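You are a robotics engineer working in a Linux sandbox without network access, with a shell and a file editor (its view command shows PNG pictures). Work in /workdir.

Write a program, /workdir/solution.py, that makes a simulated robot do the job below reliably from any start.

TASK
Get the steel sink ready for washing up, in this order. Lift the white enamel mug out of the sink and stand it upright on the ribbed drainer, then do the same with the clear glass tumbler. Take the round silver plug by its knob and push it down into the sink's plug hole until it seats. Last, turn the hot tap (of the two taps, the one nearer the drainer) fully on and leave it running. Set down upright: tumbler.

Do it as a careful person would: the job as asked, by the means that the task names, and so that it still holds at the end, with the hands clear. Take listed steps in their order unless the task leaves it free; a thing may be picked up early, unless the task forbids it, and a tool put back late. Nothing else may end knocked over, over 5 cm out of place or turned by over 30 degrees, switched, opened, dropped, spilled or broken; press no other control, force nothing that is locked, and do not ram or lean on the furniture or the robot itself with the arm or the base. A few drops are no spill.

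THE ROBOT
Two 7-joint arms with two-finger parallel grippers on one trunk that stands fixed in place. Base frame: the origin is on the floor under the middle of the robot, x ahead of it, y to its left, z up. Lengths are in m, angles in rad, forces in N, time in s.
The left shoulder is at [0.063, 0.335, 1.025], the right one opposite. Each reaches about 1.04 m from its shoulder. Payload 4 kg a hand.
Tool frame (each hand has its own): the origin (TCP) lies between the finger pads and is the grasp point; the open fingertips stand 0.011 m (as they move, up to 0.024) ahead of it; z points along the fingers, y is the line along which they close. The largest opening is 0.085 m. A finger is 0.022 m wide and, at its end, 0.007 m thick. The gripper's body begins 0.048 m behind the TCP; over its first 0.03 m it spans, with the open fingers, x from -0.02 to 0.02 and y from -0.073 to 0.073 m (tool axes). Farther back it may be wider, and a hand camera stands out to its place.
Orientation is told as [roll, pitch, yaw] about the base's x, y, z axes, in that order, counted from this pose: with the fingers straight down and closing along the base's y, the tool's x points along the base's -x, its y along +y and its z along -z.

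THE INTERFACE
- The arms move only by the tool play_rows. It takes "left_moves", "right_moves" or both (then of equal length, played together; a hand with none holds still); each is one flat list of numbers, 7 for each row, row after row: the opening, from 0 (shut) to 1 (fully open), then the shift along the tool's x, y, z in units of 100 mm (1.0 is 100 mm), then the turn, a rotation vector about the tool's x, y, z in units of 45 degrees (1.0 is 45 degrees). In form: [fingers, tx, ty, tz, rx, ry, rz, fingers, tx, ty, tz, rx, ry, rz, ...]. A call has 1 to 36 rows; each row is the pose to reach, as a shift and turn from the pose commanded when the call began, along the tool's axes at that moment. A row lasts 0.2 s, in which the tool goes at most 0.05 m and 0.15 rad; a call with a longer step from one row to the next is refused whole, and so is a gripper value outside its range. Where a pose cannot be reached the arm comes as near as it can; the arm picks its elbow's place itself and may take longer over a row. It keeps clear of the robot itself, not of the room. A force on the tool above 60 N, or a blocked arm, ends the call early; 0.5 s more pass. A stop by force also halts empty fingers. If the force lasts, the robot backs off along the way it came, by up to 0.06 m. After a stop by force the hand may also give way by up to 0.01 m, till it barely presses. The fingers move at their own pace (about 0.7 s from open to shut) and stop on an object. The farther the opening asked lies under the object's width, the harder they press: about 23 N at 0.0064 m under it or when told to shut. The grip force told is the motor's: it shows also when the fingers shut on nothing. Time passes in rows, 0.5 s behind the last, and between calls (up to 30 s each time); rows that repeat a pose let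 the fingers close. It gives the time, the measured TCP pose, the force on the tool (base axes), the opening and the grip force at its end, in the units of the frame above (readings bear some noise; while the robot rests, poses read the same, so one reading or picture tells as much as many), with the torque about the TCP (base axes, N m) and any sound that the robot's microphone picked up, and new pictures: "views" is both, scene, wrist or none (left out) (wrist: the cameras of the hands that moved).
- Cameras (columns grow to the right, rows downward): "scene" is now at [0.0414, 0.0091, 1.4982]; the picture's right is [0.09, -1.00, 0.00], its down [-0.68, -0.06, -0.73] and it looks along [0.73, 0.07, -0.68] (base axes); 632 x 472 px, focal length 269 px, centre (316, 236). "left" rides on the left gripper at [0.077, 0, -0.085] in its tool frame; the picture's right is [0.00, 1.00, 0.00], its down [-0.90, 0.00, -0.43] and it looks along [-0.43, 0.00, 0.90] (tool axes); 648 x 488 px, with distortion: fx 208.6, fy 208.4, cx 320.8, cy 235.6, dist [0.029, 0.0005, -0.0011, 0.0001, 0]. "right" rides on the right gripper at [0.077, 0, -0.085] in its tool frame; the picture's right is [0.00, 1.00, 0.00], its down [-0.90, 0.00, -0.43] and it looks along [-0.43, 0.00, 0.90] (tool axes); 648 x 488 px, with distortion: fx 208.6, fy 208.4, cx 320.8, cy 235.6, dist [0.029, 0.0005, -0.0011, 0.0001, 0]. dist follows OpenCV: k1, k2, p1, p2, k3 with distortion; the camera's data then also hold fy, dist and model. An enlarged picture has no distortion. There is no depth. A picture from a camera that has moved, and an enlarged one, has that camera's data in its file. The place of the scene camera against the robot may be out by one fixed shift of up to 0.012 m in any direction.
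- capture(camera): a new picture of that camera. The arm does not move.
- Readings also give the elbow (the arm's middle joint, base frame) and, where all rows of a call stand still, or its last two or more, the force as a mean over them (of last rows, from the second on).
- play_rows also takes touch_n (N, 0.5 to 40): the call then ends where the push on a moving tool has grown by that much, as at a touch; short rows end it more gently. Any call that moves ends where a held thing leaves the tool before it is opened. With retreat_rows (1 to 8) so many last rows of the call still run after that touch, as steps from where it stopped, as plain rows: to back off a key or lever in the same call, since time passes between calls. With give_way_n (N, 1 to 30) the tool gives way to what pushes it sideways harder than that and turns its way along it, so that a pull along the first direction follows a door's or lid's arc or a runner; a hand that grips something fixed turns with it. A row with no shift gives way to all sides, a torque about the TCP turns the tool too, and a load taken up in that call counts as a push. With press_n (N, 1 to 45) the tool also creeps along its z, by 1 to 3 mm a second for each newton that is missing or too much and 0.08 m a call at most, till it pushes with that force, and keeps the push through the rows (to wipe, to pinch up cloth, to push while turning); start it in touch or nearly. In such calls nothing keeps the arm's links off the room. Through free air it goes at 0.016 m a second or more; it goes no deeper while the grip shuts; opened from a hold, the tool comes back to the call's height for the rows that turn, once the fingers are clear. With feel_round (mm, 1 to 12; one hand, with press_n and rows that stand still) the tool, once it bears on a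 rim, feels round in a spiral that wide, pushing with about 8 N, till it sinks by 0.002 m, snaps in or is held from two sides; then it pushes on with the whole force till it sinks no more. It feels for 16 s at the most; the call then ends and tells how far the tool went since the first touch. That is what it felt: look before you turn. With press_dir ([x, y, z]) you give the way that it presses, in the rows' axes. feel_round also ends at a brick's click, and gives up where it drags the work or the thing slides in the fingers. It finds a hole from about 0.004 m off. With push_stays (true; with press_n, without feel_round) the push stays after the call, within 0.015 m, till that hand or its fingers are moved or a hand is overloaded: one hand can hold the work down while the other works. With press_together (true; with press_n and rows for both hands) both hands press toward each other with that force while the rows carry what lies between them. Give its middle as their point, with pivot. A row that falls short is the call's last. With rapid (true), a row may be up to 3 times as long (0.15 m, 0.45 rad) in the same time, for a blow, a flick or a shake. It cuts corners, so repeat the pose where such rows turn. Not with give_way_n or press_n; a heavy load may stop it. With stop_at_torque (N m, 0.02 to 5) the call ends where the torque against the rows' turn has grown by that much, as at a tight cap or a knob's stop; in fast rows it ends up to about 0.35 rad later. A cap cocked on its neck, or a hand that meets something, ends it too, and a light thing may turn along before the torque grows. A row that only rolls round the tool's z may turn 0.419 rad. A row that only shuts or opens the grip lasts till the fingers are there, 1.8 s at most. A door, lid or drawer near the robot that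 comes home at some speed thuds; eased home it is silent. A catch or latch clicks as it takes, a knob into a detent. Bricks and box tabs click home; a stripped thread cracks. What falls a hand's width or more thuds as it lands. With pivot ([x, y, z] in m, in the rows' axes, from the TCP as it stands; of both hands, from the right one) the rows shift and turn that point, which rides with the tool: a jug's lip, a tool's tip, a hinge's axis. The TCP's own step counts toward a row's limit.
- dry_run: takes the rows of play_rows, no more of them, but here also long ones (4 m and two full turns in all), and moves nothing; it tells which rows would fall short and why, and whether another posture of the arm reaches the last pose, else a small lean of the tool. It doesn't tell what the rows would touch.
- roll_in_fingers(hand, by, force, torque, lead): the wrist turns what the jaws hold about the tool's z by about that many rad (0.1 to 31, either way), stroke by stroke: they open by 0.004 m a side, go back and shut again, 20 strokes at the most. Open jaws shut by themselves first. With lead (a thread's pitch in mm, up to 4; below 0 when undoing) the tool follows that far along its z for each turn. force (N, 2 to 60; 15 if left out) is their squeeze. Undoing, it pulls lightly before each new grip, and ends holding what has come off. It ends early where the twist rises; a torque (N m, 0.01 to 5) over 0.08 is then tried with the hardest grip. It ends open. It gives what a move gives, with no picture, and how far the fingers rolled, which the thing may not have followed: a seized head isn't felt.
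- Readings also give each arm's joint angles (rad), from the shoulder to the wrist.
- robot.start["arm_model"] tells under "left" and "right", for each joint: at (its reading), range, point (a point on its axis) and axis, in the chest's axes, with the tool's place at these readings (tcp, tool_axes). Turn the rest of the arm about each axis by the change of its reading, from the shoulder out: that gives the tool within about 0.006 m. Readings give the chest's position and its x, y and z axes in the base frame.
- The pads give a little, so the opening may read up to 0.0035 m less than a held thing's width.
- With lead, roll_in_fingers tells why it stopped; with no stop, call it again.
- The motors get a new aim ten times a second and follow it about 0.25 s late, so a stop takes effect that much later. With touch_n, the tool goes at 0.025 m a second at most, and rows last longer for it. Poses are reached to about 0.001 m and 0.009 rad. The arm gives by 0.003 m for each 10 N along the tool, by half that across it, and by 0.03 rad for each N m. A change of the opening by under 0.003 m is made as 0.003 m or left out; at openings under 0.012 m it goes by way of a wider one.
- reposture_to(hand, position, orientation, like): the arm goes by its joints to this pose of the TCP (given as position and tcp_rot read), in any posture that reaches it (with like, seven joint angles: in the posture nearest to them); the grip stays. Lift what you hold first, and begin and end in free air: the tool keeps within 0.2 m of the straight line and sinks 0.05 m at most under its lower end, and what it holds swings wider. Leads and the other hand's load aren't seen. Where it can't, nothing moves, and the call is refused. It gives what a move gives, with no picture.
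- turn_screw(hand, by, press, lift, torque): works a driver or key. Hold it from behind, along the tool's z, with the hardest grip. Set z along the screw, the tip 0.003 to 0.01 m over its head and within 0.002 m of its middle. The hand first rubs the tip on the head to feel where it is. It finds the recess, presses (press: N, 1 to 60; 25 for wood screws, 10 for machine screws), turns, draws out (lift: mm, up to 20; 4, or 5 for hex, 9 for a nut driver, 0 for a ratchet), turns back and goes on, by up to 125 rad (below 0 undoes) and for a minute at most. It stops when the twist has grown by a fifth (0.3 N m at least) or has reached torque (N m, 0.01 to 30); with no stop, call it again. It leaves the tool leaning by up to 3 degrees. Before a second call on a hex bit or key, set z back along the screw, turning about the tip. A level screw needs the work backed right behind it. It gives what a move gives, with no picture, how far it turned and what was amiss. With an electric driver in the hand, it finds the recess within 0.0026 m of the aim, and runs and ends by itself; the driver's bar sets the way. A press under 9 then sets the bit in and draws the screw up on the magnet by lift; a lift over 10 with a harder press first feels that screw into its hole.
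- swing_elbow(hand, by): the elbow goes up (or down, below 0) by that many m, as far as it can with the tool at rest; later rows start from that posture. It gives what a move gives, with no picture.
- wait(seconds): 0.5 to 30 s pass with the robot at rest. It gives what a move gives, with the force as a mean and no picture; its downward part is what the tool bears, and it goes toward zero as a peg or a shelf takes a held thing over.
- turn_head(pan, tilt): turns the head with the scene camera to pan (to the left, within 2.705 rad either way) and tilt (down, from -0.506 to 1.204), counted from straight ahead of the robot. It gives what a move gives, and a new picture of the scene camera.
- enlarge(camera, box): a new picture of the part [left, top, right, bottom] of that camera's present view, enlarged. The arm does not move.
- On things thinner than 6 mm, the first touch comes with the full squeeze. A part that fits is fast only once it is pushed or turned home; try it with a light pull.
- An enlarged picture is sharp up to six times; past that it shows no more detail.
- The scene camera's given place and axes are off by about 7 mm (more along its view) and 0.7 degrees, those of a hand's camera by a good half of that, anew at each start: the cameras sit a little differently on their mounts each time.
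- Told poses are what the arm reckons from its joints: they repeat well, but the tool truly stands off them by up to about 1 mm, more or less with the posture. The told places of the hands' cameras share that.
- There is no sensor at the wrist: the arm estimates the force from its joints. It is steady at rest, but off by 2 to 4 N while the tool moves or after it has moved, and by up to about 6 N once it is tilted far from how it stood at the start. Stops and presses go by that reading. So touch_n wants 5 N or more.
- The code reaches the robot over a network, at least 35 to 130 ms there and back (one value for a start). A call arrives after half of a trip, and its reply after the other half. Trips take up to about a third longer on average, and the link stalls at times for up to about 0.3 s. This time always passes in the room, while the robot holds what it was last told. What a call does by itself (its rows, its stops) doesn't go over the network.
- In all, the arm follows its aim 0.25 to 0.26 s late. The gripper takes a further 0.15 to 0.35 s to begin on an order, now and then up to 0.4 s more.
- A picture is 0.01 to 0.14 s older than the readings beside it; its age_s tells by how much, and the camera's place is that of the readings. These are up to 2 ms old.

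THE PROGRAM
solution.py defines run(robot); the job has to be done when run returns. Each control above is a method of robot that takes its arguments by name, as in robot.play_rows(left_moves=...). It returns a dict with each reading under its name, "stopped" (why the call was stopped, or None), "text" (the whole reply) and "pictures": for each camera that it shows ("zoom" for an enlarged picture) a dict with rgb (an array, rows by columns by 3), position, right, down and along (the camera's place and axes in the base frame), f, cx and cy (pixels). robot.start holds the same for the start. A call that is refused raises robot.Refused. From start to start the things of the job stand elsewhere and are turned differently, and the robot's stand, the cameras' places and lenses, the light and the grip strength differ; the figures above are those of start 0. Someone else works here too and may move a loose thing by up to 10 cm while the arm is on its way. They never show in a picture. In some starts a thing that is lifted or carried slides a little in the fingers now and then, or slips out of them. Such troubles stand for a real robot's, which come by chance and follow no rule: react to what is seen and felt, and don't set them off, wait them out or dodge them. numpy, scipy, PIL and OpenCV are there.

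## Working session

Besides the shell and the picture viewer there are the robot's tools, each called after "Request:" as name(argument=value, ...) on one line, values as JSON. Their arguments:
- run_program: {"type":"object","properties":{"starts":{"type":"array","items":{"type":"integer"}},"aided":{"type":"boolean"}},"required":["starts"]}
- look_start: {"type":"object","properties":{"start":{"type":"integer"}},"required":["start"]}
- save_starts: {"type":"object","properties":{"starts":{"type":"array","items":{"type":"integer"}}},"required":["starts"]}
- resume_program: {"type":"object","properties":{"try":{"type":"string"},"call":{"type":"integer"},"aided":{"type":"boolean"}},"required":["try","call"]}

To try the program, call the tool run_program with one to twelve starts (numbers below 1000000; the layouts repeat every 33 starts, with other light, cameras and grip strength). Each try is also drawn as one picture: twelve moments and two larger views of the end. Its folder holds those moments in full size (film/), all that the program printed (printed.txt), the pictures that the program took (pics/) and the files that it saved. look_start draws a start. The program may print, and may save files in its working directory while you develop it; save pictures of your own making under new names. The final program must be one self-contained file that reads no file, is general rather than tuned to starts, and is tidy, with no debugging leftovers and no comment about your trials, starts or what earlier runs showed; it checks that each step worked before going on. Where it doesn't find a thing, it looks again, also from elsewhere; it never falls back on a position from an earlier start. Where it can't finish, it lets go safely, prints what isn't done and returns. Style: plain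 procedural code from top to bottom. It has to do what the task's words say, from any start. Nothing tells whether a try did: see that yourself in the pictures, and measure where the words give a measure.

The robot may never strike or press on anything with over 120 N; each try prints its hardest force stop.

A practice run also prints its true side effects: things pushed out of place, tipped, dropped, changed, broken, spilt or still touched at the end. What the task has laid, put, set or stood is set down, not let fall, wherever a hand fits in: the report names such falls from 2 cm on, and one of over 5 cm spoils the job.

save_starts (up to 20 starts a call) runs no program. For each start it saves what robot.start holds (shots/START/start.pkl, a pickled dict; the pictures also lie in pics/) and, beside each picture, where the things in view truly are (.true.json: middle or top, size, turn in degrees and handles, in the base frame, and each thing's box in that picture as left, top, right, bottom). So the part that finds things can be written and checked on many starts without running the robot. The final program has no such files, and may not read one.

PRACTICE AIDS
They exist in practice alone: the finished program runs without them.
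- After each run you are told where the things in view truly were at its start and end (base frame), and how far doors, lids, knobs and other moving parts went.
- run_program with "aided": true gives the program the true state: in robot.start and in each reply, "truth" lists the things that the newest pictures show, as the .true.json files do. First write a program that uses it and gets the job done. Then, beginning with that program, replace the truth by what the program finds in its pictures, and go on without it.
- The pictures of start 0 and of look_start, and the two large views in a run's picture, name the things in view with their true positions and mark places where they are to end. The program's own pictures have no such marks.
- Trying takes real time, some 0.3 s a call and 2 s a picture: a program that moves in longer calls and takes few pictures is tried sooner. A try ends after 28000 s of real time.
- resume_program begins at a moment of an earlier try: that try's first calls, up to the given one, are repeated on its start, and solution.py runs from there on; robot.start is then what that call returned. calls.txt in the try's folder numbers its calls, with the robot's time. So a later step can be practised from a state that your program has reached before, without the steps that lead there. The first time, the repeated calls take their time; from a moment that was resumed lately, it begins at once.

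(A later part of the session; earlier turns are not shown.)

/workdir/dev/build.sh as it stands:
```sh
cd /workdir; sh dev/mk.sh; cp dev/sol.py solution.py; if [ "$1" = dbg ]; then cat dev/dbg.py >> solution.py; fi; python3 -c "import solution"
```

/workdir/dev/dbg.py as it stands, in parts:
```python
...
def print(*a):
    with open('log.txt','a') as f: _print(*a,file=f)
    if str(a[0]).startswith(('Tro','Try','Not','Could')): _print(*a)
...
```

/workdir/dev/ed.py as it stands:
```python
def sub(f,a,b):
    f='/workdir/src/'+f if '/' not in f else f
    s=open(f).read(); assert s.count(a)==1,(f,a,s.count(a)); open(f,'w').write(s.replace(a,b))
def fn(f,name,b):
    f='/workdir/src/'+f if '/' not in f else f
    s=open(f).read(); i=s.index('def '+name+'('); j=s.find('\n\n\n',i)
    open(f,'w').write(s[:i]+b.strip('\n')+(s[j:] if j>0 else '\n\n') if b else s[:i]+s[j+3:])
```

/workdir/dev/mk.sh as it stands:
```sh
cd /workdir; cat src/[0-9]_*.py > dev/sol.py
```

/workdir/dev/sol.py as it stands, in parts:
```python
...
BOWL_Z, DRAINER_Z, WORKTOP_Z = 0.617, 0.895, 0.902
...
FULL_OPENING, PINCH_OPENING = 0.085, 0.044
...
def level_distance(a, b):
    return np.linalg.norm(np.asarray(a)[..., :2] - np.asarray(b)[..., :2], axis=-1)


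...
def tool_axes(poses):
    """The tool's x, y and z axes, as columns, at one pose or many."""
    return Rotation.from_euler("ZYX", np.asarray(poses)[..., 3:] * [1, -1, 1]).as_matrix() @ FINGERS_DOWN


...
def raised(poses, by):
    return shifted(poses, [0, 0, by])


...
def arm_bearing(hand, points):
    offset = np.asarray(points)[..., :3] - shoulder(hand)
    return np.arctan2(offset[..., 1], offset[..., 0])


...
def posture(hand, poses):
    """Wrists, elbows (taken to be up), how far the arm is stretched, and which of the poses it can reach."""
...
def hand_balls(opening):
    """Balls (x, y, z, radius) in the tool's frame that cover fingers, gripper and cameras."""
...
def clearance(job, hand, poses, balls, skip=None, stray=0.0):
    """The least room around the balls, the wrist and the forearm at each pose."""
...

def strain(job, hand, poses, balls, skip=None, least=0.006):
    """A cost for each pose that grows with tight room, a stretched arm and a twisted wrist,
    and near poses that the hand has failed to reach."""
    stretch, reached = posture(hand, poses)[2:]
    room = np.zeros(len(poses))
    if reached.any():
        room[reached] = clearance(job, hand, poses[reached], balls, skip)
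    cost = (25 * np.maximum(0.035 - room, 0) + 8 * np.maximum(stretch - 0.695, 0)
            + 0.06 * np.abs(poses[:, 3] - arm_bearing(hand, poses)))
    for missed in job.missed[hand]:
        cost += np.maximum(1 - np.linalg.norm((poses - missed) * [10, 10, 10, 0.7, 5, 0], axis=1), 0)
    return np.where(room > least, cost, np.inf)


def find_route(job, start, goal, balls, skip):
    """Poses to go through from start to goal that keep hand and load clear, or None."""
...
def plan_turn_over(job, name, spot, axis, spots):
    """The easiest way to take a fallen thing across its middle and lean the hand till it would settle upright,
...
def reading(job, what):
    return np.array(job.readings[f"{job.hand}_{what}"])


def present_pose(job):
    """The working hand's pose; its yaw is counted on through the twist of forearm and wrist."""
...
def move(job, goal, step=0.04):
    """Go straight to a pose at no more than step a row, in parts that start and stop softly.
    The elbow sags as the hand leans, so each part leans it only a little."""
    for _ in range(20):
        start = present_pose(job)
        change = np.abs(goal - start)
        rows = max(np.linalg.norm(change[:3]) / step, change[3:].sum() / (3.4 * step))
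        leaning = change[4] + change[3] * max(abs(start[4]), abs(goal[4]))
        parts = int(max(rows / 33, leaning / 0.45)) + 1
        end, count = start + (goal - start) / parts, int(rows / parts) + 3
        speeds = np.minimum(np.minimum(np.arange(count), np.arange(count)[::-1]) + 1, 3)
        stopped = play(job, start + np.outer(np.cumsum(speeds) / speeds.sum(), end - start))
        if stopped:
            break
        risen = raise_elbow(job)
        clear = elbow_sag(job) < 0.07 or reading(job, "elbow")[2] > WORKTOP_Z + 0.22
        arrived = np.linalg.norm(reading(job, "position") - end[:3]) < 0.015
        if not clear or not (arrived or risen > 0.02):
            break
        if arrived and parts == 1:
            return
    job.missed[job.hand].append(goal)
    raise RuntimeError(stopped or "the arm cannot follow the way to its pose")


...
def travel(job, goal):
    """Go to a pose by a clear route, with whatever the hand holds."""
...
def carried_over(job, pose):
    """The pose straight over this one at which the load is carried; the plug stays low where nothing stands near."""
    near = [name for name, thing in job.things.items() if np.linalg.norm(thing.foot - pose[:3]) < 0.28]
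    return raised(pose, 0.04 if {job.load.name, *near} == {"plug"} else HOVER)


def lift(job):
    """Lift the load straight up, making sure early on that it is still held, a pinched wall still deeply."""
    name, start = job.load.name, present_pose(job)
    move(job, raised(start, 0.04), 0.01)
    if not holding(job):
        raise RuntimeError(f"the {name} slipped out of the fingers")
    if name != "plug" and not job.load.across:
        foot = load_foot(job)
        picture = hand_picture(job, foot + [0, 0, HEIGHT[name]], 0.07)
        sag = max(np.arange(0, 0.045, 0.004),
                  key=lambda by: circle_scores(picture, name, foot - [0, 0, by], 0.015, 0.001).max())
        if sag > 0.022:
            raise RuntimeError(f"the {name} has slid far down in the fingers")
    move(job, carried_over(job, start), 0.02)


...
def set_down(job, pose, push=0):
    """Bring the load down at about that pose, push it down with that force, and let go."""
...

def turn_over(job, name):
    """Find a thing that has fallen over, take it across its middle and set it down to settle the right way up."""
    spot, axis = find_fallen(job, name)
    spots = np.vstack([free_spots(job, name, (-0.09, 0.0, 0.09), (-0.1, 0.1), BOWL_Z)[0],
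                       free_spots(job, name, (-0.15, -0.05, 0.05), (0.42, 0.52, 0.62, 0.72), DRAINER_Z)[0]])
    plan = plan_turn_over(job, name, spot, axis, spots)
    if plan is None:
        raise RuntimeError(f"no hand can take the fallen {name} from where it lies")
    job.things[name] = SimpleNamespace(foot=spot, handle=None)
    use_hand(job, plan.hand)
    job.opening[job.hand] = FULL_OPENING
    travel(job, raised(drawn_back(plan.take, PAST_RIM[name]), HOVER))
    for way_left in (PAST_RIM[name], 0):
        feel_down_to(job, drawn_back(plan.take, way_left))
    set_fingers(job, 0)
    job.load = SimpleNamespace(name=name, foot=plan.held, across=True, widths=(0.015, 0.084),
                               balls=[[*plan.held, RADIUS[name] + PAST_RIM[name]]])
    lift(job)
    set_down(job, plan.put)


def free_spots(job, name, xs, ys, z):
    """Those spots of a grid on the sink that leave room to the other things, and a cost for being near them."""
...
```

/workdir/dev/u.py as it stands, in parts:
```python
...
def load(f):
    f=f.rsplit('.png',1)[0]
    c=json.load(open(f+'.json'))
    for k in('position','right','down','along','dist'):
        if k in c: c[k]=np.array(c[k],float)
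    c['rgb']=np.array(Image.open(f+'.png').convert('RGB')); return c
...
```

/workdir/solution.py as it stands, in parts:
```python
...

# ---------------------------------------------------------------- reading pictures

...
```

```bash
cd /workdir; cut -c1-200 dev/exp10.py; cat > /tmp/e.py <<'E'
import sys; sys.path.insert(0,'dev')
from ed import *
fn('3_plan.py','strain','''
def strain(job, hand, poses, balls, skip=None, least=0.006):
    """A cost for each pose that grows with tight room, a stretched arm and a twisted wrist.
    Near a pose that the hand has failed to reach it is higher, and tight room counts for more."""
    stretch, reached = posture(hand, poses)[2:]
    room = np.zeros(len(poses))
    if reached.any():
        room[reached] = clearance(job, hand, poses[reached], balls, skip)
    tightness = 25 * np.maximum(0.035 - room, 0)
    cost = tightness + 8 * np.maximum(stretch - 0.695, 0) + 0.06 * np.abs(poses[:, 3] - arm_bearing(hand, poses))
    for missed in job.missed[hand]:
        cost += np.maximum(1 - np.linalg.norm((poses - missed) * [10, 10, 10, 0.7, 5, 0], axis=1), 0)
        cost += 8 * tightness * (level_distance(poses, missed) < 0.02)
    return np.where(room > least, cost, np.inf)
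''')
sub('4_move.py','''    The elbow sags as the hand leans, so each part leans it only a little."""
    for _ in range(20):''','''    The elbow sags as the hand leans, the more so with a straight wrist, so each part leans it only a little."""
    for _ in range(40):''')
sub('4_move.py','''        parts = int(max(rows / 33, leaning / 0.45)) + 1
''','''        wrist_bend = abs(reading(job, "joint angles")[5])
        parts = int(max(rows / 33, leaning / np.interp(wrist_bend, (0.4, 0.7), (0.15, 0.45)))) + 1
''')
sub('6_task.py','''def turn_over(job, name):''','''def turn_before_leaning(job, goal):
    """On the way to a pose, turn to its yaw with the fingers straight down, which keeps the elbow up."""
    start = present_pose(job)
    before, after = (np.linspace([*start[:3], yaw, 0, 0], [*goal[:3], yaw, 0, 0], 7) for yaw in (start[3], goal[3]))
    costs = sum(strain(job, job.hand, poses, hand_balls(FULL_OPENING), job.load.name) for poses in (before, after))
    if costs.min() < np.inf:
        travel(job, before[np.argmin(costs)])
        travel(job, after[np.argmin(costs)])


def turn_over(job, name):''')
sub('6_task.py','''    lift(job)
    set_down(job, plan.put)
''','''    lift(job)
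    turn_before_leaning(job, carried_over(job, plan.put))
    set_down(job, plan.put)
''')
E
python3 /tmp/e.py && sh dev/mk.sh && cat > /tmp/b.py <<'E'
import sys; sys.path.insert(0,'dev')
from sol import *
np.set_printoptions(precision=3,suppress=True,linewidth=200)
T=lambda *f:SimpleNamespace(foot=np.array(f),handle=None)
job=SimpleNamespace(sink=np.array([0.7322,-0.1783,-0.0062]),things={'mug':T(0.5632,0.3928,0.895),'tumbler':T(0.6906,0.5165,0.895)},missed={'left':[],'right':[]},hand='right')
name='plug'
spots = np.vstack([free_spots(job, name, (-0.09, 0.0, 0.09), (-0.1, 0.1), BOWL_Z)[0],
                       free_spots(job, name, (-0.15, -0.05, 0.05), (0.42, 0.52, 0.62, 0.72), DRAINER_Z)[0]])
for k in range(4):
    p=plan_turn_over(job,name,np.array([0.527,0.0367,0.617]),np.array([0.6263,-0.1561,-0.7638]),spots)
    b=hand_balls(.085)
    print(p.cost,p.hand,p.take,p.put,clearance(job,p.hand,raised(p.take,.1)[None],b,'plug'), np.array([0.6263,-0.1561,-0.7638])@tool_axes(p.take))
    job.missed[p.hand].append(p.take)
E
python3 /tmp/b.py
```

```text
def run(robot):
    r=_R(robot); s0=pickle.load(open('/workdir/shots/%d/start.pkl'%_START,'rb'))
    r.start={**s0,**robot.start,'head pan, tilt':s0['head pan, tilt']}
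    global camera_mount,clear_the_view
    cm=camera_mount; camera_mount=lambda s,h:cm(s0,h)
    def clear_the_view(job): _J[0]=job
    try: _run(r)
    finally: pickle.dump(_L,open('log.pkl','wb'))
6.385430360530571 right [ 0.529  0.036  0.646 -0.419 -0.3    0.   ] [ 0.643 -0.076  0.649  1.396 -0.3    0.   ] [0.007] [ 0.833 -0.112  0.542]
6.387729035094357 left [ 0.529  0.036  0.646 -0.419 -0.3    0.   ] [ 0.643 -0.076  0.649  1.396 -0.3    0.   ] [0.007] [ 0.833 -0.112  0.542]
9.756674162279696 right [ 0.529  0.035  0.645 -0.681 -0.5    0.   ] [ 0.642 -0.081  0.648 -1.745 -0.5    0.   ] [0.022] [ 0.88  -0.273  0.39 ]
9.998170258049504 left [ 0.529  0.035  0.645 -0.681 -0.5    0.   ] [ 0.73  -0.078  0.648 -3.142 -0.5    0.   ] [0.022] [ 0.88  -0.273  0.39 ]
```

```bash
cd /workdir && cat > /tmp/e.py <<'E'
import sys; sys.path.insert(0,'dev')
from ed import *
fn('3_plan.py','strain','''
def strain(job, hand, poses, balls, skip=None, least=0.006):
    """A cost for each pose that grows with tight room, a stretched arm and a twisted wrist.
    Near a pose that the hand has failed to reach it is higher, and tight room counts for more."""
    stretch, reached = posture(hand, poses)[2:]
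    room = np.zeros(len(poses))
    if reached.any():
        room[reached] = clearance(job, hand, poses[reached], balls, skip)
    mishaps = sum(level_distance(poses, missed) < 0.02 for missed in job.missed["left"] + job.missed["right"])
    cost = ((25 + 200 * mishaps) * np.maximum(0.035 - room, 0) + 8 * np.maximum(stretch - 0.695, 0)
            + 0.06 * np.abs(poses[:, 3] - arm_bearing(hand, poses)))
    for missed in job.missed[hand]:
        cost += np.maximum(1 - np.linalg.norm((poses - missed) * [10, 10, 10, 0.7, 5, 0], axis=1), 0)
    return np.where(room > least, cost, np.inf)
''')
E
python3 /tmp/e.py && sh dev/mk.sh && python3 /tmp/b.py
cat > dev/mkres.py <<'E'
# usage: mkres.py START -> appends a resume harness to solution.py
import sys,pickle,zlib,base64,numpy as np
s=pickle.load(open('/workdir/shots/%s/start.pkl'%sys.argv[1],'rb'))
s.pop('truth',None); s.pop('text',None)
for p in s['pictures'].values(): p['rgb']=np.zeros_like(p['rgb'])
b=base64.b64encode(zlib.compress(pickle.dumps(s)))
h=open('/workdir/dev/exp10.py').read().replace("pickle.load(open('/workdir/shots/%d/start.pkl'%_START,'rb'))","pickle.loads(__import__('zlib').decompress(__import__('base64').b64decode(%r)))"%b)
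open('/workdir/solution.py','a').write(h)
E
sh dev/build.sh dbg; python3 dev/mkres.py 19; python3 -c "import solution"; sed -n 250,272p runs/046_start19/calls.txt | tr '\n' ';'; sed -n 240,250p runs/046_start19/log.txt | cut -c1-150; echo; sed -n 259,275p runs/046_start12/calls.txt | tr '\n' ';'; sed -n 269,278p runs/046_start12/log.txt | cut -c1-150
```

```text
6.385430360530571 right [ 0.529  0.036  0.646 -0.419 -0.3    0.   ] [ 0.643 -0.076  0.649  1.396 -0.3    0.   ] [0.007] [ 0.833 -0.112  0.542]
9.756674162279696 right [ 0.529  0.035  0.645 -0.681 -0.5    0.   ] [ 0.642 -0.081  0.648 -1.745 -0.5    0.   ] [0.022] [ 0.88  -0.273  0.39 ]
12.329357450372193 right [0.53  0.035 0.645 2.461 0.6   0.   ] [ 0.731 -0.081  0.648  1.047  0.6    0.   ] [0.023] [-0.914  0.273  0.3  ]
14.750220778933397 right [ 0.53   0.035  0.645 -0.681 -0.6    0.   ] [ 0.731 -0.081  0.648 -2.094 -0.6    0.   ] [0.023] [ 0.914 -0.273  0.3  ]
250 465.8 s play_rows;251 465.9 s enlarge;252 467.3 s play_rows;253 471.4 s play_rows;254 474.5 s play_rows;255 477.5 s play_rows;256 480.0 s play_rows;257 480.0 s enlarge;258 482.1 s play_rows;259 482.1 s enlarge;260 483.8 s play_rows;261 483.9 s enlarge;262 487.1 s play_rows;263 487.2 s enlarge;264 490.9 s play_rows;265 493.9 s play_rows;266 497.0 s play_rows;267 500.1 s play_rows;268 500.1 s enlarge;269 502.5 s play_rows;270 502.5 s enlarge;271 506.8 s play_rows;272 509.1 s play_rows;  466 locate pic#251 plug [0.5322 0.0319 0.617 ] 0.03 -> (0.6465, [0.5285 0.0349 0.617 ]) ERR [-7.5  0.9 -3.5] tilt 138 yaw -93.0
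  466 is_look_alike pic#251 plug [0.5285 0.0349 0.617 ] -> True 
  466 inspect plug [0.5322 0.0319 0.617 ] -> False None
  use_hand right left q [0.32, 0.92, -0.36, 1.27, 0.32, 1.01, 0.84]
  use_hand left left q [-0.05, 0.63, 0.56, 0.78, -0.46, 1.53, 0.44]
  use_hand left left q [0.37, 0.45, 0.61, 1.1, -0.3, 1.36, 0.18]
  use_hand left left q [0.33, 0.19, 0.62, 1.51, -0.26, 1.06, 0.36]
  use_hand left right q [0.75, 0.69, 0.39, 0.91, -0.27, 1.29, 0.09]
  use_hand right right q [0.09, 0.45, -0.07, 1.23, 0.05, 1.31, -0.18]
  502 fit_fallen (pic#263, pic#268, pic#270) plug [ 0.7002 -0.1781  0.617 ] 0.26 ([0.5632 0.3928 0.895 ], [0.6906 0.5165 0.895 ], [ 0.7292 -0.1778  0.
  use_hand right right q [0.31, 0.26, -0.1, 1.57, 0.17, 1.04, -0.47]

259 483.8 s play_rows;260 483.8 s enlarge;261 485.5 s play_rows;262 489.9 s play_rows;263 490.0 s enlarge;264 492.1 s play_rows;265 492.1 s enlarge;266 493.9 s play_rows;267 493.9 s enlarge;268 497.6 s play_rows;269 497.7 s enlarge;270 499.7 s play_rows;271 499.8 s enlarge;272 502.0 s play_rows;273 502.1 s enlarge;274 506.9 s play_rows;275 507.0 s enlarge;  484 locate pic#260 plug [0.612  0.3663 0.617 ] 0.03 -> (0.7508, [0.6142 0.3627 0.617 ]) ERR [ 7.2 -5.3 -3.5] tilt 140 yaw -166.0
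  484 is_look_alike pic#260 plug [0.6142 0.3627 0.617 ] -> True 
  484 inspect plug [0.612  0.3663 0.617 ] -> False None
  use_hand left left q [0.16, 0.72, 0.2, 1.66, -0.18, 0.78, -0.66]
  use_hand left left q [-0.83, 0.3, 0.58, 1.23, -0.24, 1.54, 0.6]
  use_hand left left q [-0.45, -0.0, 0.4, 1.62, -0.02, 1.22, 0.07]
  use_hand left left q [-0.54, -0.24, 0.54, 1.86, -0.02, 1.06, 0.32]
  use_hand left left q [-0.01, 0.55, -0.09, 1.07, 0.16, 1.43, -0.86]
  use_hand left left q [0.12, 0.75, -0.19, 0.7, 0.2, 1.56, -0.5]
  502 fit_fallen (pic#269, pic#271, pic#273) plug [0.726  0.3327 0.617 ] 0.26 ([0.5115 0.7499 0.895 ], [0.3165 0.8361 0.895 ], [0.7485 0.3555 0.617 ])
```

Request:
resume_program(try="046_start19", call=265, aided=true)

```text
start 19: the program ran to its end; ended at 1647 s after 691 calls; force stops 0; side effects: none; picture: runs/048_start19/film.png
truly, at the start (base frame, m): enamel mug middle [0.783, -0.253, 0.657], turned 158.0 degrees; catering sink drainer top [0.725, 0.395, 0.895], turned -90.0 degrees; tumbler middle [0.556, -0.061, 0.663], turned -76.0 degrees; plug middle [0.643, 0.263, 0.908], turned 170.0 degrees; catering sink plug hole top [0.73, -0.178, 0.617], turned -90.0 degrees; hot tap head middle [0.99, -0.088, 1.073], turned to 0.0 degrees (shut 0.0, open 85.0)
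truly, at the end (base frame, m): enamel mug middle [0.681, 0.505, 0.935], turned -126.0 degrees; catering sink drainer top [0.725, 0.395, 0.895], turned -90.0 degrees; tumbler middle [0.565, 0.395, 0.941], turned -34.0 degrees; plug middle [0.706, -0.069, 0.65], turned -73.0 degrees; catering sink plug hole top [0.73, -0.178, 0.617], turned -90.0 degrees; hot tap head middle [0.99, -0.088, 1.073], turned to 0.0 degrees (shut 0.0, open 85.0)
truly, parts that move: hot tap head turns from 0 (shut) to 85 (open) degrees: 0 at the start, 0 to 0 on the way, 0 at the end; cold tap head turns from 0 (shut) to 85 (open) degrees: 0 at the start, 0 to 0 on the way, 0 at the end
Trouble: the hand met something on its way down.
Trouble: stopped in row 8 (right hand): the held thing left the tool; the commanded pose is now the measured one.
Trouble: the plug is not to be seen anywhere.
Trouble: the plug is not to be seen anywhere.
Trouble: the plug is not to be seen anywhere.
Trouble: the plug is not to be seen anywhere.
Trouble: the plug is not to be seen anywhere.
Trouble: the plug is not to be seen anywhere.
Trouble: the plug is not to be seen anywhere.
Trouble: the plug is not to be seen anywhere.
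Not done: seat the plug; see that mug and tumbler still stand on the drainer; turn the hot tap fully on
```

```bash
cd /workdir && n=$(grep -n "met something" runs/048_start19/log.txt | head -1 | cut -d: -f1); sed -n "$n,\$p" runs/048_start19/log.txt | grep -v use_hand | head -48 | cut -c1-250 | sed 's/(\[0.5[0-9]* *0.[0-9]* *0.895.*\]) ->/... ->/'
```

```text
Trouble: the hand met something on its way down.
  731 set_fingers 0.085 -> None at [ 0.5275  0.0345  0.6904 -0.5096 -0.305   0.003 ] F [-0.1 -4.7 -1.1] w 0.0848 el 1.1731 q [-0.   1.2 -0. ]
  738 locate pic#138 plug [0.5268 0.0373 0.617 ] 0.03 -> (0.645, [0.5301 0.0364 0.617 ]) ERR [-5.9  2.4 -3.5] tilt 138 yaw -93.0
  738 is_look_alike pic#138 plug [0.5301 0.0364 0.617 ] -> True 
  738 inspect plug [0.5268 0.0373 0.617 ] -> False {foot=[0.5268 0.0373 0.617 ] handle=None}
  761 locate pic#149 plug [ 0.7284 -0.1727  0.617 ] 0.03 -> (0.8715, [ 0.7308 -0.1835  0.617 ]) ERR [ 194.8 -217.5   -3.5] tilt 138 yaw -93.0
  761 is_look_alike pic#149 plug [ 0.7308 -0.1835  0.617 ] -> True 
  761 inspect plug [ 0.7284 -0.1727  0.617 ] -> False None
  766 locate pic#153 plug [ 0.7332 -0.1763  0.617 ] 0.03 -> (0.8684, [ 0.7211 -0.1775  0.617 ]) ERR [ 185.1 -211.5   -3.5] tilt 138 yaw -93.0
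  766 is_look_alike pic#153 plug [ 0.7211 -0.1775  0.617 ] -> True 
  766 inspect plug [ 0.7332 -0.1763  0.617 ] -> False None
  770 locate pic#156 plug [0.8904 0.0553 0.617 ] 0.03 -> (0.3523, [0.8897 0.0565 0.617 ]) ERR [353.7  22.5  -3.5] tilt 138 yaw -93.0
  770 inspect plug [0.8904 0.0553 0.617 ] -> False None
  swing 160 1.3 right by 0.018 got 0.014 tcp moved 0.0003 [ 0.5728 -0.0469  0.8097  1.5676  0.002   0.005 ] el 1.29 [0.2 1.  0.9] 
  776 locate pic#161 plug [0.5328 0.0313 0.617 ] 0.03 -> (0.6782, [0.5287 0.0354 0.617 ]) ERR [-7.3  1.4 -3.5] tilt 138 yaw -93.0
  776 is_look_alike pic#161 plug [0.5287 0.0354 0.617 ] -> True 
  776 inspect plug [0.5328 0.0313 0.617 ] -> False None
  813 fit_fallen (pic#173, pic#178, pic#180) plug [ 0.6972 -0.1811  0.617 ] 0.26 ([0.6895 0.5158 0.895 ], [0.5634 0.3922 0.895 ], [ 0.73  -0.178  0.617]) -> (0.734, [0.5264 0.0381 0.617 ], [ 0.6065 -0.2208 -0.7638]) 
  821 fit_fallen (pic#183, pic#185) plug [0.5264 0.0381 0.617 ] 0.02 ([0.6895 0.5158 0.895 ], [0.5634 0.3922 0.895 ], [ 0.73  -0.178  0.617]) -> (0.671, [0.5272 0.0369 0.617 ], [ 0.6263 -0.1561 -0.7638]) 
  821 plan_turn_over plug [0.5272 0.0369 0.617 ] [ 0.6263 -0.1561 -0.7638] arr(10, 3) -> {cost=9.661 hand=right held=[0.    0.    0.006] take=[ 0.5289  0.0353  0.6455 -0.7679 -0.4     0.    ] put=[ 0.7294 -0.0836  0.6485 -1.7453 -0.4     0.    ]} 
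  836 feel_toward [ 0.5289  0.0353  0.6455 -0.7679 -0.4     0.    ] 7 0.005 -> False at [ 0.5292  0.0359  0.6452 -0.7676 -0.401   0.002 ] F [ 1.8 -0.1  0.9] w 0.0852 el 1.1531 q [-0.5  1.  -0.9]
  837 feel_toward [ 0.5289  0.0353  0.6455 -0.7679 -0.4     0.    ] 7 0.005 -> False at [ 0.5287  0.0354  0.6462 -0.7666 -0.4     0.004 ] F [ 1.4 -0.4  0.4] w 0.0852 el 1.154 q [-0.5  1.  -0.9]
  839 set_fingers 0 -> None at [ 0.5288  0.0354  0.6466 -0.7676 -0.401   0.003 ] F [ 0.8 -0.7  2.5] w 0.064 el 1.154 q [-0.5  1.  -0.9]
    carry 194 841 [0.5284, 0.0349, 0.6861] 0.0636 41.8
    carry 195 842 [0.5287, 0.035, 0.6862] 0.0636 41.6
    carry 196 844 [0.696, -0.0633, 0.6883] 0.0624 38.0
  ! call 197 ['stopped in row 8 (right hand): the held thing left the tool; the commanded pose is now the measured one']
    carry 197 846 [0.6958, -0.0642, 0.6881] 0.0352 2.3
Trouble: stopped in row 8 (right hand): the held thing left the tool; the commanded pose is now the measured one.
  848 set_fingers 0.044 -> None at [ 0.6953 -0.0642  0.6884 -1.2776  0.002  -0.002 ] F [ 1.8 -0.3  0.6] w 0.0439 el 1.1269 q [-0.4  1.2 -1.5]
  852 set_fingers 0.085 -> None at [ 0.6188 -0.0648  0.8082  0.0004 -0.     -0.002 ] F [1.2 0.4 0.1] w 0.0852 el 1.2681 q [-0.1  1.1 -0.4]
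  852 locate pic#201 plug [ 0.6958 -0.0642  0.617 ] 0.03 -> (0.2222, [ 0.7107 -0.0462  0.617 ]) ERR [  4.7  22.8 -19.5] tilt 90 yaw -73.0
  852 inspect plug [ 0.6958 -0.0642  0.617 ] -> False {foot=[ 0.6958 -0.0642  0.617 ] handle=None}
  860 locate pic#207 plug [ 0.7284 -0.1715  0.617 ] 0.03 -> (0.8854, [ 0.7376 -0.1811  0.617 ]) ERR [  31.6 -112.1  -19.5] tilt 90 yaw -73.0
  860 is_look_alike pic#207 plug [ 0.7376 -0.1811  0.617 ] -> True 
  860 inspect plug [ 0.7284 -0.1715  0.617 ] -> False None
  865 locate pic#211 plug [ 0.7332 -0.1763  0.617 ] 0.03 -> (0.8598, [ 0.7218 -0.1778  0.617 ]) ERR [  15.8 -108.8  -19.5] tilt 90 yaw -73.0
  865 is_look_alike pic#211 plug [ 0.7218 -0.1778  0.617 ] -> True 
  865 inspect plug [ 0.7332 -0.1763  0.617 ] -> False None
  868 locate pic#214 plug [0.8904 0.0553 0.617 ] 0.03 -> (0.3479, [0.8887 0.0567 0.617 ]) ERR [182.7 125.7 -19.5] tilt 90 yaw -73.0
  868 inspect plug [0.8904 0.0553 0.617 ] -> False None
  907 fit_fallen (pic#228, pic#233, pic#235) plug [ 0.6972 -0.1811  0.617 ] 0.26 ([0.6895 0.5158 0.895 ], [0.5634 0.3922 0.895 ], [ 0.73  -0.178  0.617]) -> (0.4798, [ 0.5144 -0.4095  0.617 ], [ 0.303   0.5699 -0.7638]) 
  916 fit_fallen (pic#238, pic#240) plug [ 0.5144 -0.4095  0.617 ] 0.02 ([0.6895 0.5158 0.895 ], [0.5634 0.3922 0.895 ], [ 0.73  -0.178  0.617]) -> (0.3295, [ 0.5396 -0.3931  0.617 ], [ 0.6313  0.1342 -0.7638]) 
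  916 fit_fallen (pic#228, pic#233, pic#235) plug [ 0.6972 -0.1811  0.617 ] 0.26 ([0.6895 0.5158 0.895 ], [0.5634 0.3922 0.895 ], [ 0.73  -0.178  0.617], [ 0.5144 -0.4095  0.617 ]) -> (0.4324, [0.8908 0.0473 0.617 ], [-0.6065 -0.2208 -0.7638]) 
  927 fit_fallen (pic#244, pic#246) plug [0.8908 0.0473 0.617 ] 0.02 ([0.6895 0.5158 0.895 ], [0.5634 0.3922 0.895 ], [ 0.73  -0.178  0.617], [ 0.5144 -0.4095  0.617 ]) -> (0.3804, [0.8944 0.0473 0.617 ], [-0.5699 -0.303  -0.7638]) 
  946 fit_fallen (pic#252, pic#254, pic#256) plug [0.7238 0.3903 0.895 ] 0.26 ([0.6895 0.5158 0.895 ], [0.5634 0.3922 0.895 ], [ 0.73  -0.178  0.617], [ 0.5144 -0.4095  0.617 ]) -> (0.609, [0.6334 0.6403 0.895 ], [ 0.0225 -0.645  -0.7638]) 
  swing 259 1.9 left by 0.026 got 0.021 tcp moved 0.0007 [ 0.5165  0.6617  1.0324  0.5146 -0.      0.002 ] el 1.36 [-0.1  1.5  0.2] 
  956 fit_fallen (pic#260, pic#262) plug [0.6334 0.6403 0.895 ] 0.02 ([0.6895 0.5158 0.895 ], [0.5634 0.3922 0.895 ], [ 0.73  -0.178  0.617], [ 0.5144 -0.4095  0.617 ]) -> (0.3173, [0.6562 0.6091 0.895 ], [-0.6065 -0.2208 -0.7638]) 
```

```bash
cd /workdir; sh dev/build.sh dbg; python3 dev/mkres.py 12; python3 -c "import solution"
```

```text
(no output)
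```

Request:
resume_program(try="046_start12", call=263, aided=true)

```text
start 12: the program ran to its end; ended at 762 s after 163 calls; force stops 0; side effects: sink drain1 plug was dropped, not set down; picture: runs/049_start12/film.png
truly, at the start (base frame, m): enamel mug middle [0.686, 0.534, 0.657], turned -42.0 degrees; catering sink drainer top [0.339, 0.757, 0.895], turned -45.0 degrees; tumbler middle [0.595, 0.382, 0.663], turned -94.0 degrees; plug middle [0.267, 0.542, 0.908], turned -98.0 degrees; catering sink plug hole top [0.748, 0.355, 0.617], turned -45.0 degrees; hot tap head middle [0.868, 0.603, 1.073], turned to 0.0 degrees (shut 0.0, open 85.0)
truly, at the end (base frame, m): enamel mug middle [0.525, 0.755, 0.935], turned 22.0 degrees; catering sink drainer top [0.339, 0.757, 0.895], turned -45.0 degrees; tumbler middle [0.314, 0.836, 0.941], turned -34.0 degrees; plug middle [0.746, 0.355, 0.631], turned 128.0 degrees; catering sink plug hole top [0.748, 0.355, 0.617], turned -45.0 degrees; hot tap head middle [0.868, 0.603, 1.073], turned to 85.0 degrees (shut 0.0, open 85.0)
truly, parts that move: hot tap head turns from 0 (shut) to 85 (open) degrees: 0 at the start, 0 to 85 on the way, 85 at the end; cold tap head turns from 0 (shut) to 85 (open) degrees: 0 at the start, 0 to 0 on the way, 0 at the end
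```

```bash
cd /workdir; n=$(grep -n "plan_turn_over" runs/049_start12/log.txt | head -1 | cut -d: -f1); sed -n "$n,\$p" runs/049_start12/log.txt | grep -v use_hand | head -70 | cut -c1-215; grep "Try" runs/046_start12/log.txt
```

```text
  619 plan_turn_over plug [0.6132 0.3625 0.617 ] [-0.4319  0.4797 -0.7638] arr(12, 3) -> {cost=3.685 hand=left held=[0.    0.    0.006] take=[ 0.612   0.3638  0.6457  2.3038 -0.3     0.    ] put=[ 0.8774  0.3445  0.
  633 feel_toward [ 0.612   0.3638  0.6457  2.3038 -0.3     0.    ] 7 0.005 -> False at [ 0.6115  0.3637  0.6453  2.3056 -0.298  -0.001 ] F [-1.  -0.8  0.9] w 0.0851 el 1.227 q [-0.9  0.4 -1.3]
  634 feel_toward [ 0.612   0.3638  0.6457  2.3038 -0.3     0.    ] 7 0.005 -> False at [ 0.6116  0.3639  0.6452  2.2986 -0.298  -0.002 ] F [-0.5 -0.7  1.3] w 0.0851 el 1.226 q [-0.9  0.4 -1.3]
  636 set_fingers 0 -> None at [ 0.6116  0.3639  0.6455  2.2986 -0.298   0.    ] F [-0.7 -0.9  1.4] w 0.0676 el 1.227 q [-0.9  0.4 -1.3]
    carry 95 637 [0.612, 0.3644, 0.6859] 0.0676 27.6
    carry 96 639 [0.6115, 0.3637, 0.6855] 0.0676 27.9
    carry 97 640 [0.6779, 0.3594, 0.6851] 0.0676 27.8
    carry 98 642 [0.7442, 0.3544, 0.6844] 0.0676 27.9
    carry 99 648 [0.7451, 0.3536, 0.6856] 0.0676 27.7
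    carry 100 651 [0.789, 0.3508, 0.6848] 0.0676 27.7
    carry 101 653 [0.8033, 0.3495, 0.6856] 0.0676 27.9
    carry 102 655 [0.818, 0.3489, 0.6853] 0.0676 27.4
    carry 103 656 [0.8336, 0.3479, 0.6857] 0.0676 28.2
    carry 104 658 [0.8479, 0.3464, 0.685] 0.0676 28.6
    carry 105 659 [0.8624, 0.3454, 0.6847] 0.0676 27.6
    carry 106 660 [0.8776, 0.3444, 0.6855] 0.0676 27.7
    carry 107 664 [0.8779, 0.3448, 0.649] 0.0676 27.3
  664 feel_toward [ 0.8774  0.3445  0.6302 -0.      1.2     0.    ] 6 0.003 -> True at [ 0.8779  0.3448  0.649   0.0126  1.203  -0.009 ] F [-1.5 -1.   2.8] w 0.0676 el 1.051 q [ 0.1 -0.8  0.2]
    carry 108 665 [0.8778, 0.3448, 0.6488] 0.0851 0.1
  665 set_fingers 0.085 -> None at [ 0.8778  0.3448  0.6488  0.0126  1.203  -0.009 ] F [-1.5 -0.9  2.2] w 0.0851 el 1.0502 q [ 0.1 -0.8  0.2]
  668 feel_toward [ 0.8779  0.3448  0.689   0.0126  1.203  -0.009 ] 20 0.005 -> False at [ 0.8775  0.3445  0.6892  0.0126  1.203  -0.01  ] F [-1.6 -0.3  1.5] w 0.0851 el 1.0888 q [ 0.  -0.8  0.2]
  670 set_fingers 0.085 -> None at [ 0.8781  0.3447  0.7492  0.0126  1.203  -0.009 ] F [-0.9  0.4  0.6] w 0.0851 el 1.1431 q [ 0.  -0.8  0.2]
  680 locate pic#118 plug [0.8834 0.3448 0.617 ] 0.03 -> (1.11, [0.8635 0.3424 0.617 ]) ERR [ 1.5 -0.6  0.5] tilt 0 yaw 128.0
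  680 is_look_alike pic#118 plug [0.8635 0.3424 0.617 ] -> False 
  680 inspect plug [0.8834 0.3448 0.617 ] -> True {foot=[0.8635 0.3424 0.617 ] handle=None}
  680 plan_carry plug [0.8635 0.3424 0.617 ] [[0.7483 0.3544 0.617 ]] [0.] 0.3 -> {cost=0.4828 hand=left held=[-0.0077  0.      0.0349] take=[0.8605 0.3424 0.6526 0.     0.3    0.    ] put=[0.7453 0.3544 0.6526 0.  
  681 locate pic#120 plug [0.8635 0.3424 0.617 ] 0.02 -> (1.096, [0.8633 0.3429 0.617 ]) ERR [ 1.3 -0.1  0.5] tilt 0 yaw 128.0
  686 feel_toward [0.8603 0.3429 0.68   0.     0.3    0.    ] 7 0.005 -> False at [0.8602 0.3425 0.6817 0.0016 0.3    0.002 ] F [-2.  -1.7  1.4] w 0.0444 el 1.0881 q [-0.4  0.9  0.1]
  686 locate pic#122 plug [0.8633 0.3429 0.617 ] 0.02 -> (0.9559, [0.8633 0.3429 0.617 ]) ERR [ 1.3 -0.1  0.5] tilt 0 yaw 128.0
  688 feel_toward [0.8603 0.3429 0.6526 0.     0.3    0.    ] 7 0.005 -> False at [0.8607 0.3428 0.6522 0.0016 0.3    0.    ] F [ 0.9 -0.2  0.6] w 0.0444 el 1.064 q [-0.4  0.9  0.1]
  689 set_fingers 0 -> None at [0.8607 0.3429 0.6528 0.0016 0.3    0.002 ] F [0.2 0.2 0.3] w 0.0207 el 1.065 q [-0.4  0.9  0.1]
    carry 125 691 [0.8609, 0.343, 0.6926] 0.0207 28.0
    carry 126 692 [0.861, 0.343, 0.6927] 0.0207 28.0
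    carry 127 694 [0.7447, 0.3545, 0.6925] 0.0207 27.9
    carry 128 698 [0.7465, 0.3549, 0.6524] 0.0207 28.1
  698 feel_toward [0.7453 0.3544 0.6376 0.     0.3    0.    ] 6 0.003 -> True at [ 0.7465  0.3549  0.6524 -0.0016  0.306   0.002 ] F [0.3 1.2 1.1] w 0.0207 el 1.1831 q [-0.4  0.4  0.4]
    carry 129 702 [0.7453, 0.3547, 0.651] 0.0207 27.3
  702 feel_toward [ 0.7465  0.3549  0.6024 -0.0016  0.306   0.002 ] 40 0.002 -> True at [ 0.7453  0.3547  0.651  -0.0016  0.304   0.002 ] F [-3.2  1.4  3.5] w 0.0207 el 1.1821 q [-0.4  0.4  0.4]
    carry 130 703 [0.7453, 0.3547, 0.6509] 0.0384 0.1
  703 set_fingers 0.038 -> None at [ 0.7453  0.3547  0.6509 -0.0016  0.304   0.002 ] F [ 0.   1.3 -0.2] w 0.0384 el 1.183 q [-0.4  0.4  0.4]
  706 feel_toward [ 0.7453  0.3547  0.691  -0.0016  0.304   0.002 ] 20 0.005 -> False at [ 0.746   0.3545  0.6904 -0.0016  0.304   0.002 ] F [ 0.6 -1.8  0. ] w 0.0384 el 1.21 q [-0.4  0.5  0.3]
  713 set_fingers 0.085 -> None at [ 0.6926  0.3     0.8091  0.7766 -0.002  -0.    ] F [-2.5 -0.5  1.5] w 0.0851 el 1.242 q [-0.5  1.2 -0.6]
  713 locate pic#136 plug [0.7484 0.3548 0.617 ] 0.03 -> (0.9855, [0.747  0.3543 0.617 ]) ERR [ 1.  -0.7 -0.5] tilt 0 yaw 128.0
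  713 is_look_alike pic#136 plug [0.747  0.3543 0.617 ] -> False 
  713 inspect plug [0.7484 0.3548 0.617 ] -> True {foot=[0.747  0.3543 0.617 ] handle=None}
  715 locate pic#138 plug [0.747  0.3543 0.617 ] 0.012 -> (0.9147, [0.7465 0.3543 0.617 ]) ERR [ 0.5 -0.7 -0.5] tilt 0 yaw 128.0
Done: seat the plug
  722 locate pic#142 mug [0.5124 0.7483 0.895 ] 0.03 -> (0.8329, [0.5121 0.749  0.895 ]) ERR [2. 0. 0.] tilt 0 yaw 22.0
  722 is_look_alike pic#142 mug [0.5121 0.749  0.895 ] -> False 
  722 inspect mug [0.5124 0.7483 0.895 ] -> True {foot=[0.5121 0.749  0.895 ] handle=0.3491}
  725 locate pic#144 tumbler [0.3171 0.8364 0.895 ] 0.03 -> (0.8866, [0.3174 0.8367 0.895 ]) ERR [3.4 0.7 0. ] tilt 0 yaw -34.0
  725 is_look_alike pic#144 tumbler [0.3174 0.8367 0.895 ] -> False 
  725 inspect tumbler [0.3171 0.8364 0.895 ] -> True {foot=[0.3174 0.8367 0.895 ] handle=None}
Done: see that mug and tumbler still stand on the drainer
  swing 148 2.1 left by 0.022 got 0.017 tcp moved 0.0012 [0.7152 0.5756 1.1223 0.7696 0.958  0.005 ] el 1.40 [ 0.7  0.5 -1.1] 
  swing 150 1.7 left by 0.018 got 0.015 tcp moved 0.0002 [ 0.8067  0.5365  1.1164  0.7996  1.15   -0.01  ] el 1.36 [ 1.2  0.6 -1.6] 
  736 look_at_tap [0.7806 1.15   0.    ] -> ([0.8699 0.603  1.076 ], 0.7854) {'centre': [0.868, 0.603, 1.073], 'now': 0.0}
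  741 feel_toward [0.8239 0.5827 1.0858 0.7806 1.15   0.    ] 8 -> False at [0.8243 0.5829 1.0863 0.7746 1.148  0.005 ] F [ 0.2 -0.4  1.8] w 0.0 el 1.3381 q [ 1.2  0.5 -1.6]
  arc [0.8586, 0.5649, 1.089] [-13.8, 0.0, 2.1]
  748 feel_toward [0.8799 0.586  1.089  0.7876 1.16   0.004 ] 15 0.002 -> True at [0.8646 0.5654 1.0896 0.7836 1.147  0.009 ] F [-7.4 -1.4  2.9] w 0.0 el 1.3098 q [ 1.1  0.6 -1.5]
  752 look_at_tap [0.7806 1.15   0.    ] -> ([0.8698 0.6034 1.076 ], 0.6981) {'centre': [0.868, 0.603, 1.073], 'now': 85.0}
Done: turn the hot tap fully on
Try: drop 0 [-0.15  0.04  0.9 ] True 47
Try: drop 1 [-0.08  0.21  0.86] True 259
Try: drop 2 [-0.1   0.49  0.98] True 63
```

```bash
cd /workdir && ls runs | tail -45 | tr '\n' ' '; echo; for d in runs/04[2-5]_*; do echo $d; head -3 $d/calls.txt | cut -c1-200; wc -l $d/calls.txt; done; ls -d runs/*start139 runs/*start240; wc -l runs/023_start139/calls.txt runs/037_start240/calls.txt; cut -c1-220 dev/exp9b.py; cut -c1-200 dev/exp9.py
```

```text
037_start240 037_start245 037_start251 037_start255 037_start257 037_start260 037_start309 037_start328 037_start361 038_start0 038_start12 038_start14 038_start26 038_start29 039_start0 039_start14 039_start29 040_start12 040_start14 040_start26 040_start31 041_start139 041_start240 041_start262 043_start240 044_start139 045_start139 046_start1 046_start12 046_start19 046_start6 047_start400 047_start401 047_start402 047_start403 047_start404 047_start405 047_start406 047_start407 047_start408 047_start409 047_start410 047_start427 048_start19 049_start12 
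runs/043_start240
1 4.2 s play_rows
2 7.2 s play_rows
3 10.2 s play_rows
520 runs/043_start240/calls.txt
runs/044_start139
1 4.2 s play_rows
2 8.9 s play_rows
3 13.2 s play_rows
871 runs/044_start139/calls.txt
runs/045_start139
1 4.2 s play_rows
2 8.9 s play_rows
3 13.2 s play_rows
525 runs/045_start139/calls.txt
runs/023_start139
runs/024_start139
runs/025_start139
runs/037_start240
runs/041_start139
runs/041_start240
runs/043_start240
runs/044_start139
runs/045_start139
  338 runs/023_start139/calls.txt
  275 runs/037_start240/calls.txt
  613 total
_sd=stand_on_drainer; _S9=set()
def stand_on_drainer(job,name):
    if name not in _S9:
        rng=np.random.default_rng(int(1e4*job.robot.start['left_position'][0])+len(name))
        for _ in range(3):
            _tip(job,name,rng); _S9.add(name); job.robot.capture(camera='scene'); job.robot.capture(camera=job.hand)
            if _T[_N.get(name,name)]['tilt']>45: break
    return _sd(job,name)
_to=turn_over
def turn_over(job,name,*a):
    print('Try: turn over',name,a[0].round(3),round(np.degrees(a[1]))); _to(job,name,*a)
def seat_plug(job): return True
keep_on_drainer=open_hot_tap=seat_plug

# harness: lay the vessels on their sides
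def _tip(job,name,rng):
    find(job,name); foot=job.things[name].foot; yaws=np.radians(np.arange(0,360,10.)); best=None
    spots=np.vstack([free_spots(job,name,(-.15,-.08,0,.08),(-.15,-.08,.08,.15),BOWL_Z)[0]])
    so,yo=grid(range(len(spots)),yaws).T; so=so.astype(int)
    for lean,hand,side,sw in itertools.product(np.arange(0,.76,.15),SIDE,(-1,1),(-1.25,1.25)):
        held=foot_in_tool(name,side,lean); t=make_poses(hand,foot,yaws,lean,held)
        c=end_strain(job,hand,t,name); h=job.things[name].handle
        if h is not None: c+=np.where(np.abs(wrap(yaws+side*np.pi/2-h))<1.,np.inf,0)
        if lean+sw>1.4 or lean+sw<-.9: continue
        p=make_poses(hand,spots[so]+[0,0,.04],yo,lean+sw,held)
        pc=end_strain(job,hand,p,name)+rng.uniform(0,2,len(p))
        if best is None or c.min()+pc.min()<best.cost: best=SimpleNamespace(cost=c.min()+pc.min(),hand=hand,held=held,take=t[np.argmin(c)],put=p[np.argmin(pc)])
    print('Try: tip',name,round(best.cost,2),best.put.round(2))
    if best.cost>99:
        carry(job,name,plan_carry(job,name,foot,spots,5*to_sink(job.sink,spots)[:,0],1.05)); return _tip(job,name,rng)
    pinch(job,name,best); lift(job); job.load.balls=job.load.balls[:1]
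    travel(job,raised(best.put,HOVER)); lower_onto(job,best.put); set_fingers(job,.03); job.load=None; job.things.pop(name)
    p=present_pose(job); d=-tool_axes(p)[:,2]; d[2]*=.15; d/=np.linalg.norm(d)
    feel_toward(job,shifted(p,.055*d),15,.005); move(job,raised(present_pose(job),.1),.02)
```

```bash
cd /workdir && tail -2 runs/023_start139/calls.txt runs/037_start240/calls.txt 2>/dev/null || (tail -n 2 runs/023_start139/calls.txt; tail -n 2 runs/037_start240/calls.txt); sh dev/build.sh dbg; cat dev/exp10_139.py >> solution.py; python3 -c "import solution"; grep -n -v "s play_rows\|s enlarge\|swing\|turn_head" runs/045_start139/calls.txt runs/043_start240/calls.txt | head
```

```text
337 593.5 s play_rows
338 596.5 s play_rows
274 493.9 s play_rows
275 496.9 s play_rows
runs/045_start139/calls.txt:344:344 609.1 s reposture_to
```

Request:
resume_program(try="023_start139", call=338, aided=true)

```text
start 139: the program ran to its end; ended at 1065 s after 266 calls; force stops 0; side effects: none; picture: runs/050_start139/film.png
truly, at the start (base frame, m): enamel mug middle [0.659, 0.002, 0.657], turned -96.0 degrees; catering sink drainer top [0.725, 0.445, 0.895], turned -90.0 degrees; tumbler middle [0.835, -0.172, 0.663], turned 1.0 degrees; plug middle [0.635, 0.264, 0.908], turned 146.0 degrees; catering sink plug hole top [0.73, -0.128, 0.617], turned -90.0 degrees; hot tap head middle [0.99, -0.038, 1.073], turned to 0.0 degrees (shut 0.0, open 85.0)
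truly, at the end (base frame, m): enamel mug middle [0.608, 0.476, 0.935], turned -45.0 degrees; catering sink drainer top [0.725, 0.445, 0.895], turned -90.0 degrees; tumbler middle [0.759, 0.399, 0.941], turned 30.0 degrees; plug middle [0.728, -0.128, 0.63], turned -129.0 degrees; catering sink plug hole top [0.73, -0.128, 0.617], turned -90.0 degrees; hot tap head middle [0.99, -0.038, 1.073], turned to 85.0 degrees (shut 0.0, open 85.0)
truly, parts that move: hot tap head turns from 0 (shut) to 85 (open) degrees: 0 at the start, 0 to 85 on the way, 85 at the end; cold tap head turns from 0 (shut) to 85 (open) degrees: 0 at the start, 0 to 0 on the way, 0 at the end
Trouble: stopped in row 7 (right hand): the held thing left the tool; the commanded pose is now the measured one.
Trouble: stopped in row 6 (right hand): the held thing left the tool; the commanded pose is now the measured one.
```

```bash
cd /workdir && grep -B7 "Trouble" runs/050_start139/log.txt | grep -v use_hand | cut -c1-170; grep "plan_turn_over\|plan_carry" runs/050_start139/log.txt | cut -c1-60; echo; grep -B6 "Trouble" runs/045_start139/log.txt | grep -v use_hand | cut -c1-150
```

```text
  791 plan_turn_over plug [0.5861 0.0424 0.617 ] [ 0.2829 -0.5801 -0.7638] arr(8, 3) -> {cost=3.502 hand=right held=[0.    0.    0.006] take=[ 0.5871  0.0403  0.6455 -1.1
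  807 feel_toward [ 0.5871  0.0403  0.6455 -1.117  -0.4     0.    ] 7 0.005 -> False at [ 0.5873  0.041   0.6453 -1.1136 -0.402   0.003 ] F [-1.2 -1.4 -0.9] w 0.0853 el 1
  808 feel_toward [ 0.5871  0.0403  0.6455 -1.117  -0.4     0.    ] 7 0.005 -> False at [ 0.5872  0.0411  0.6456 -1.1136 -0.402   0.003 ] F [-1.2 -1.3 -0.8] w 0.0853 el 1
  810 set_fingers 0 -> None at [ 0.5873  0.041   0.6458 -1.1136 -0.402   0.003 ] F [-1.4 -0.9 -1.5] w 0.0666 el 1.1361 q [-0.9  1.  -1. ]
  ! call 125 ['stopped in row 7 (right hand): the held thing left the tool; the commanded pose is now the measured one']
    carry 125 812 [0.5866, 0.0405, 0.6822] 0.0 16.8
Trouble: stopped in row 7 (right hand): the held thing left the tool; the commanded pose is now the measured one.
--
  958 locate pic#210 plug [ 0.8098 -0.2298  0.617 ] 0.02 -> (1.001, [ 0.8098 -0.2298  0.617 ]) ERR [0.8 0.2 0.5] tilt 0 yaw -110.0
  959 feel_toward [ 0.8068 -0.2303  0.6526  0.1745  0.3     0.    ] 7 0.005 -> False at [ 0.8069 -0.2301  0.6532  0.1696  0.302   0.002 ] F [-0.8 -2.2 -0.6] w 0.0439 el 1
  961 set_fingers 0 -> None at [ 0.8068 -0.2302  0.6534  0.1696  0.302   0.002 ] F [-0.9 -2.3 -1. ] w 0.0207 el 1.1329 q [-0.2  0.6  0.1]
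    carry 213 963 [0.8067, -0.2299, 0.6917] 0.0207 28.0
    carry 214 965 [0.8068, -0.2308, 0.6941] 0.0207 27.9
  ! call 215 ['stopped in row 6 (right hand): the held thing left the tool; the commanded pose is now the measured one']
    carry 215 966 [0.7425, -0.1494, 0.6928] 0.0 22.9
Trouble: stopped in row 6 (right hand): the held thing left the tool; the commanded pose is now the measured one.
  791 plan_turn_over plug [0.5861 0.0424 0.617 ] [ 0.2829 -0
  890 plan_turn_over plug [0.5837 0.046  0.617 ] [ 0.3227 -0
  952 plan_carry plug [ 0.8098 -0.2298  0.617 ] [[ 0.7297 -0
  972 plan_carry plug [ 0.7691 -0.178   0.617 ] [[ 0.7297 -0
```

```bash
cd /workdir; python3 - <<'E'
s=open('dev/exp9b.py').read()
s=s.replace("print('Try: turn over',name,a[0].round(3),round(np.degrees(a[1])))","print('Try: turn over',name)")
open('dev/exp9b.py','w').write(s)
E
sh dev/build.sh dbg; cat dev/exp9.py dev/exp9b.py >> solution.py; python3 -c "import solution"
```

```text
(no output)
```

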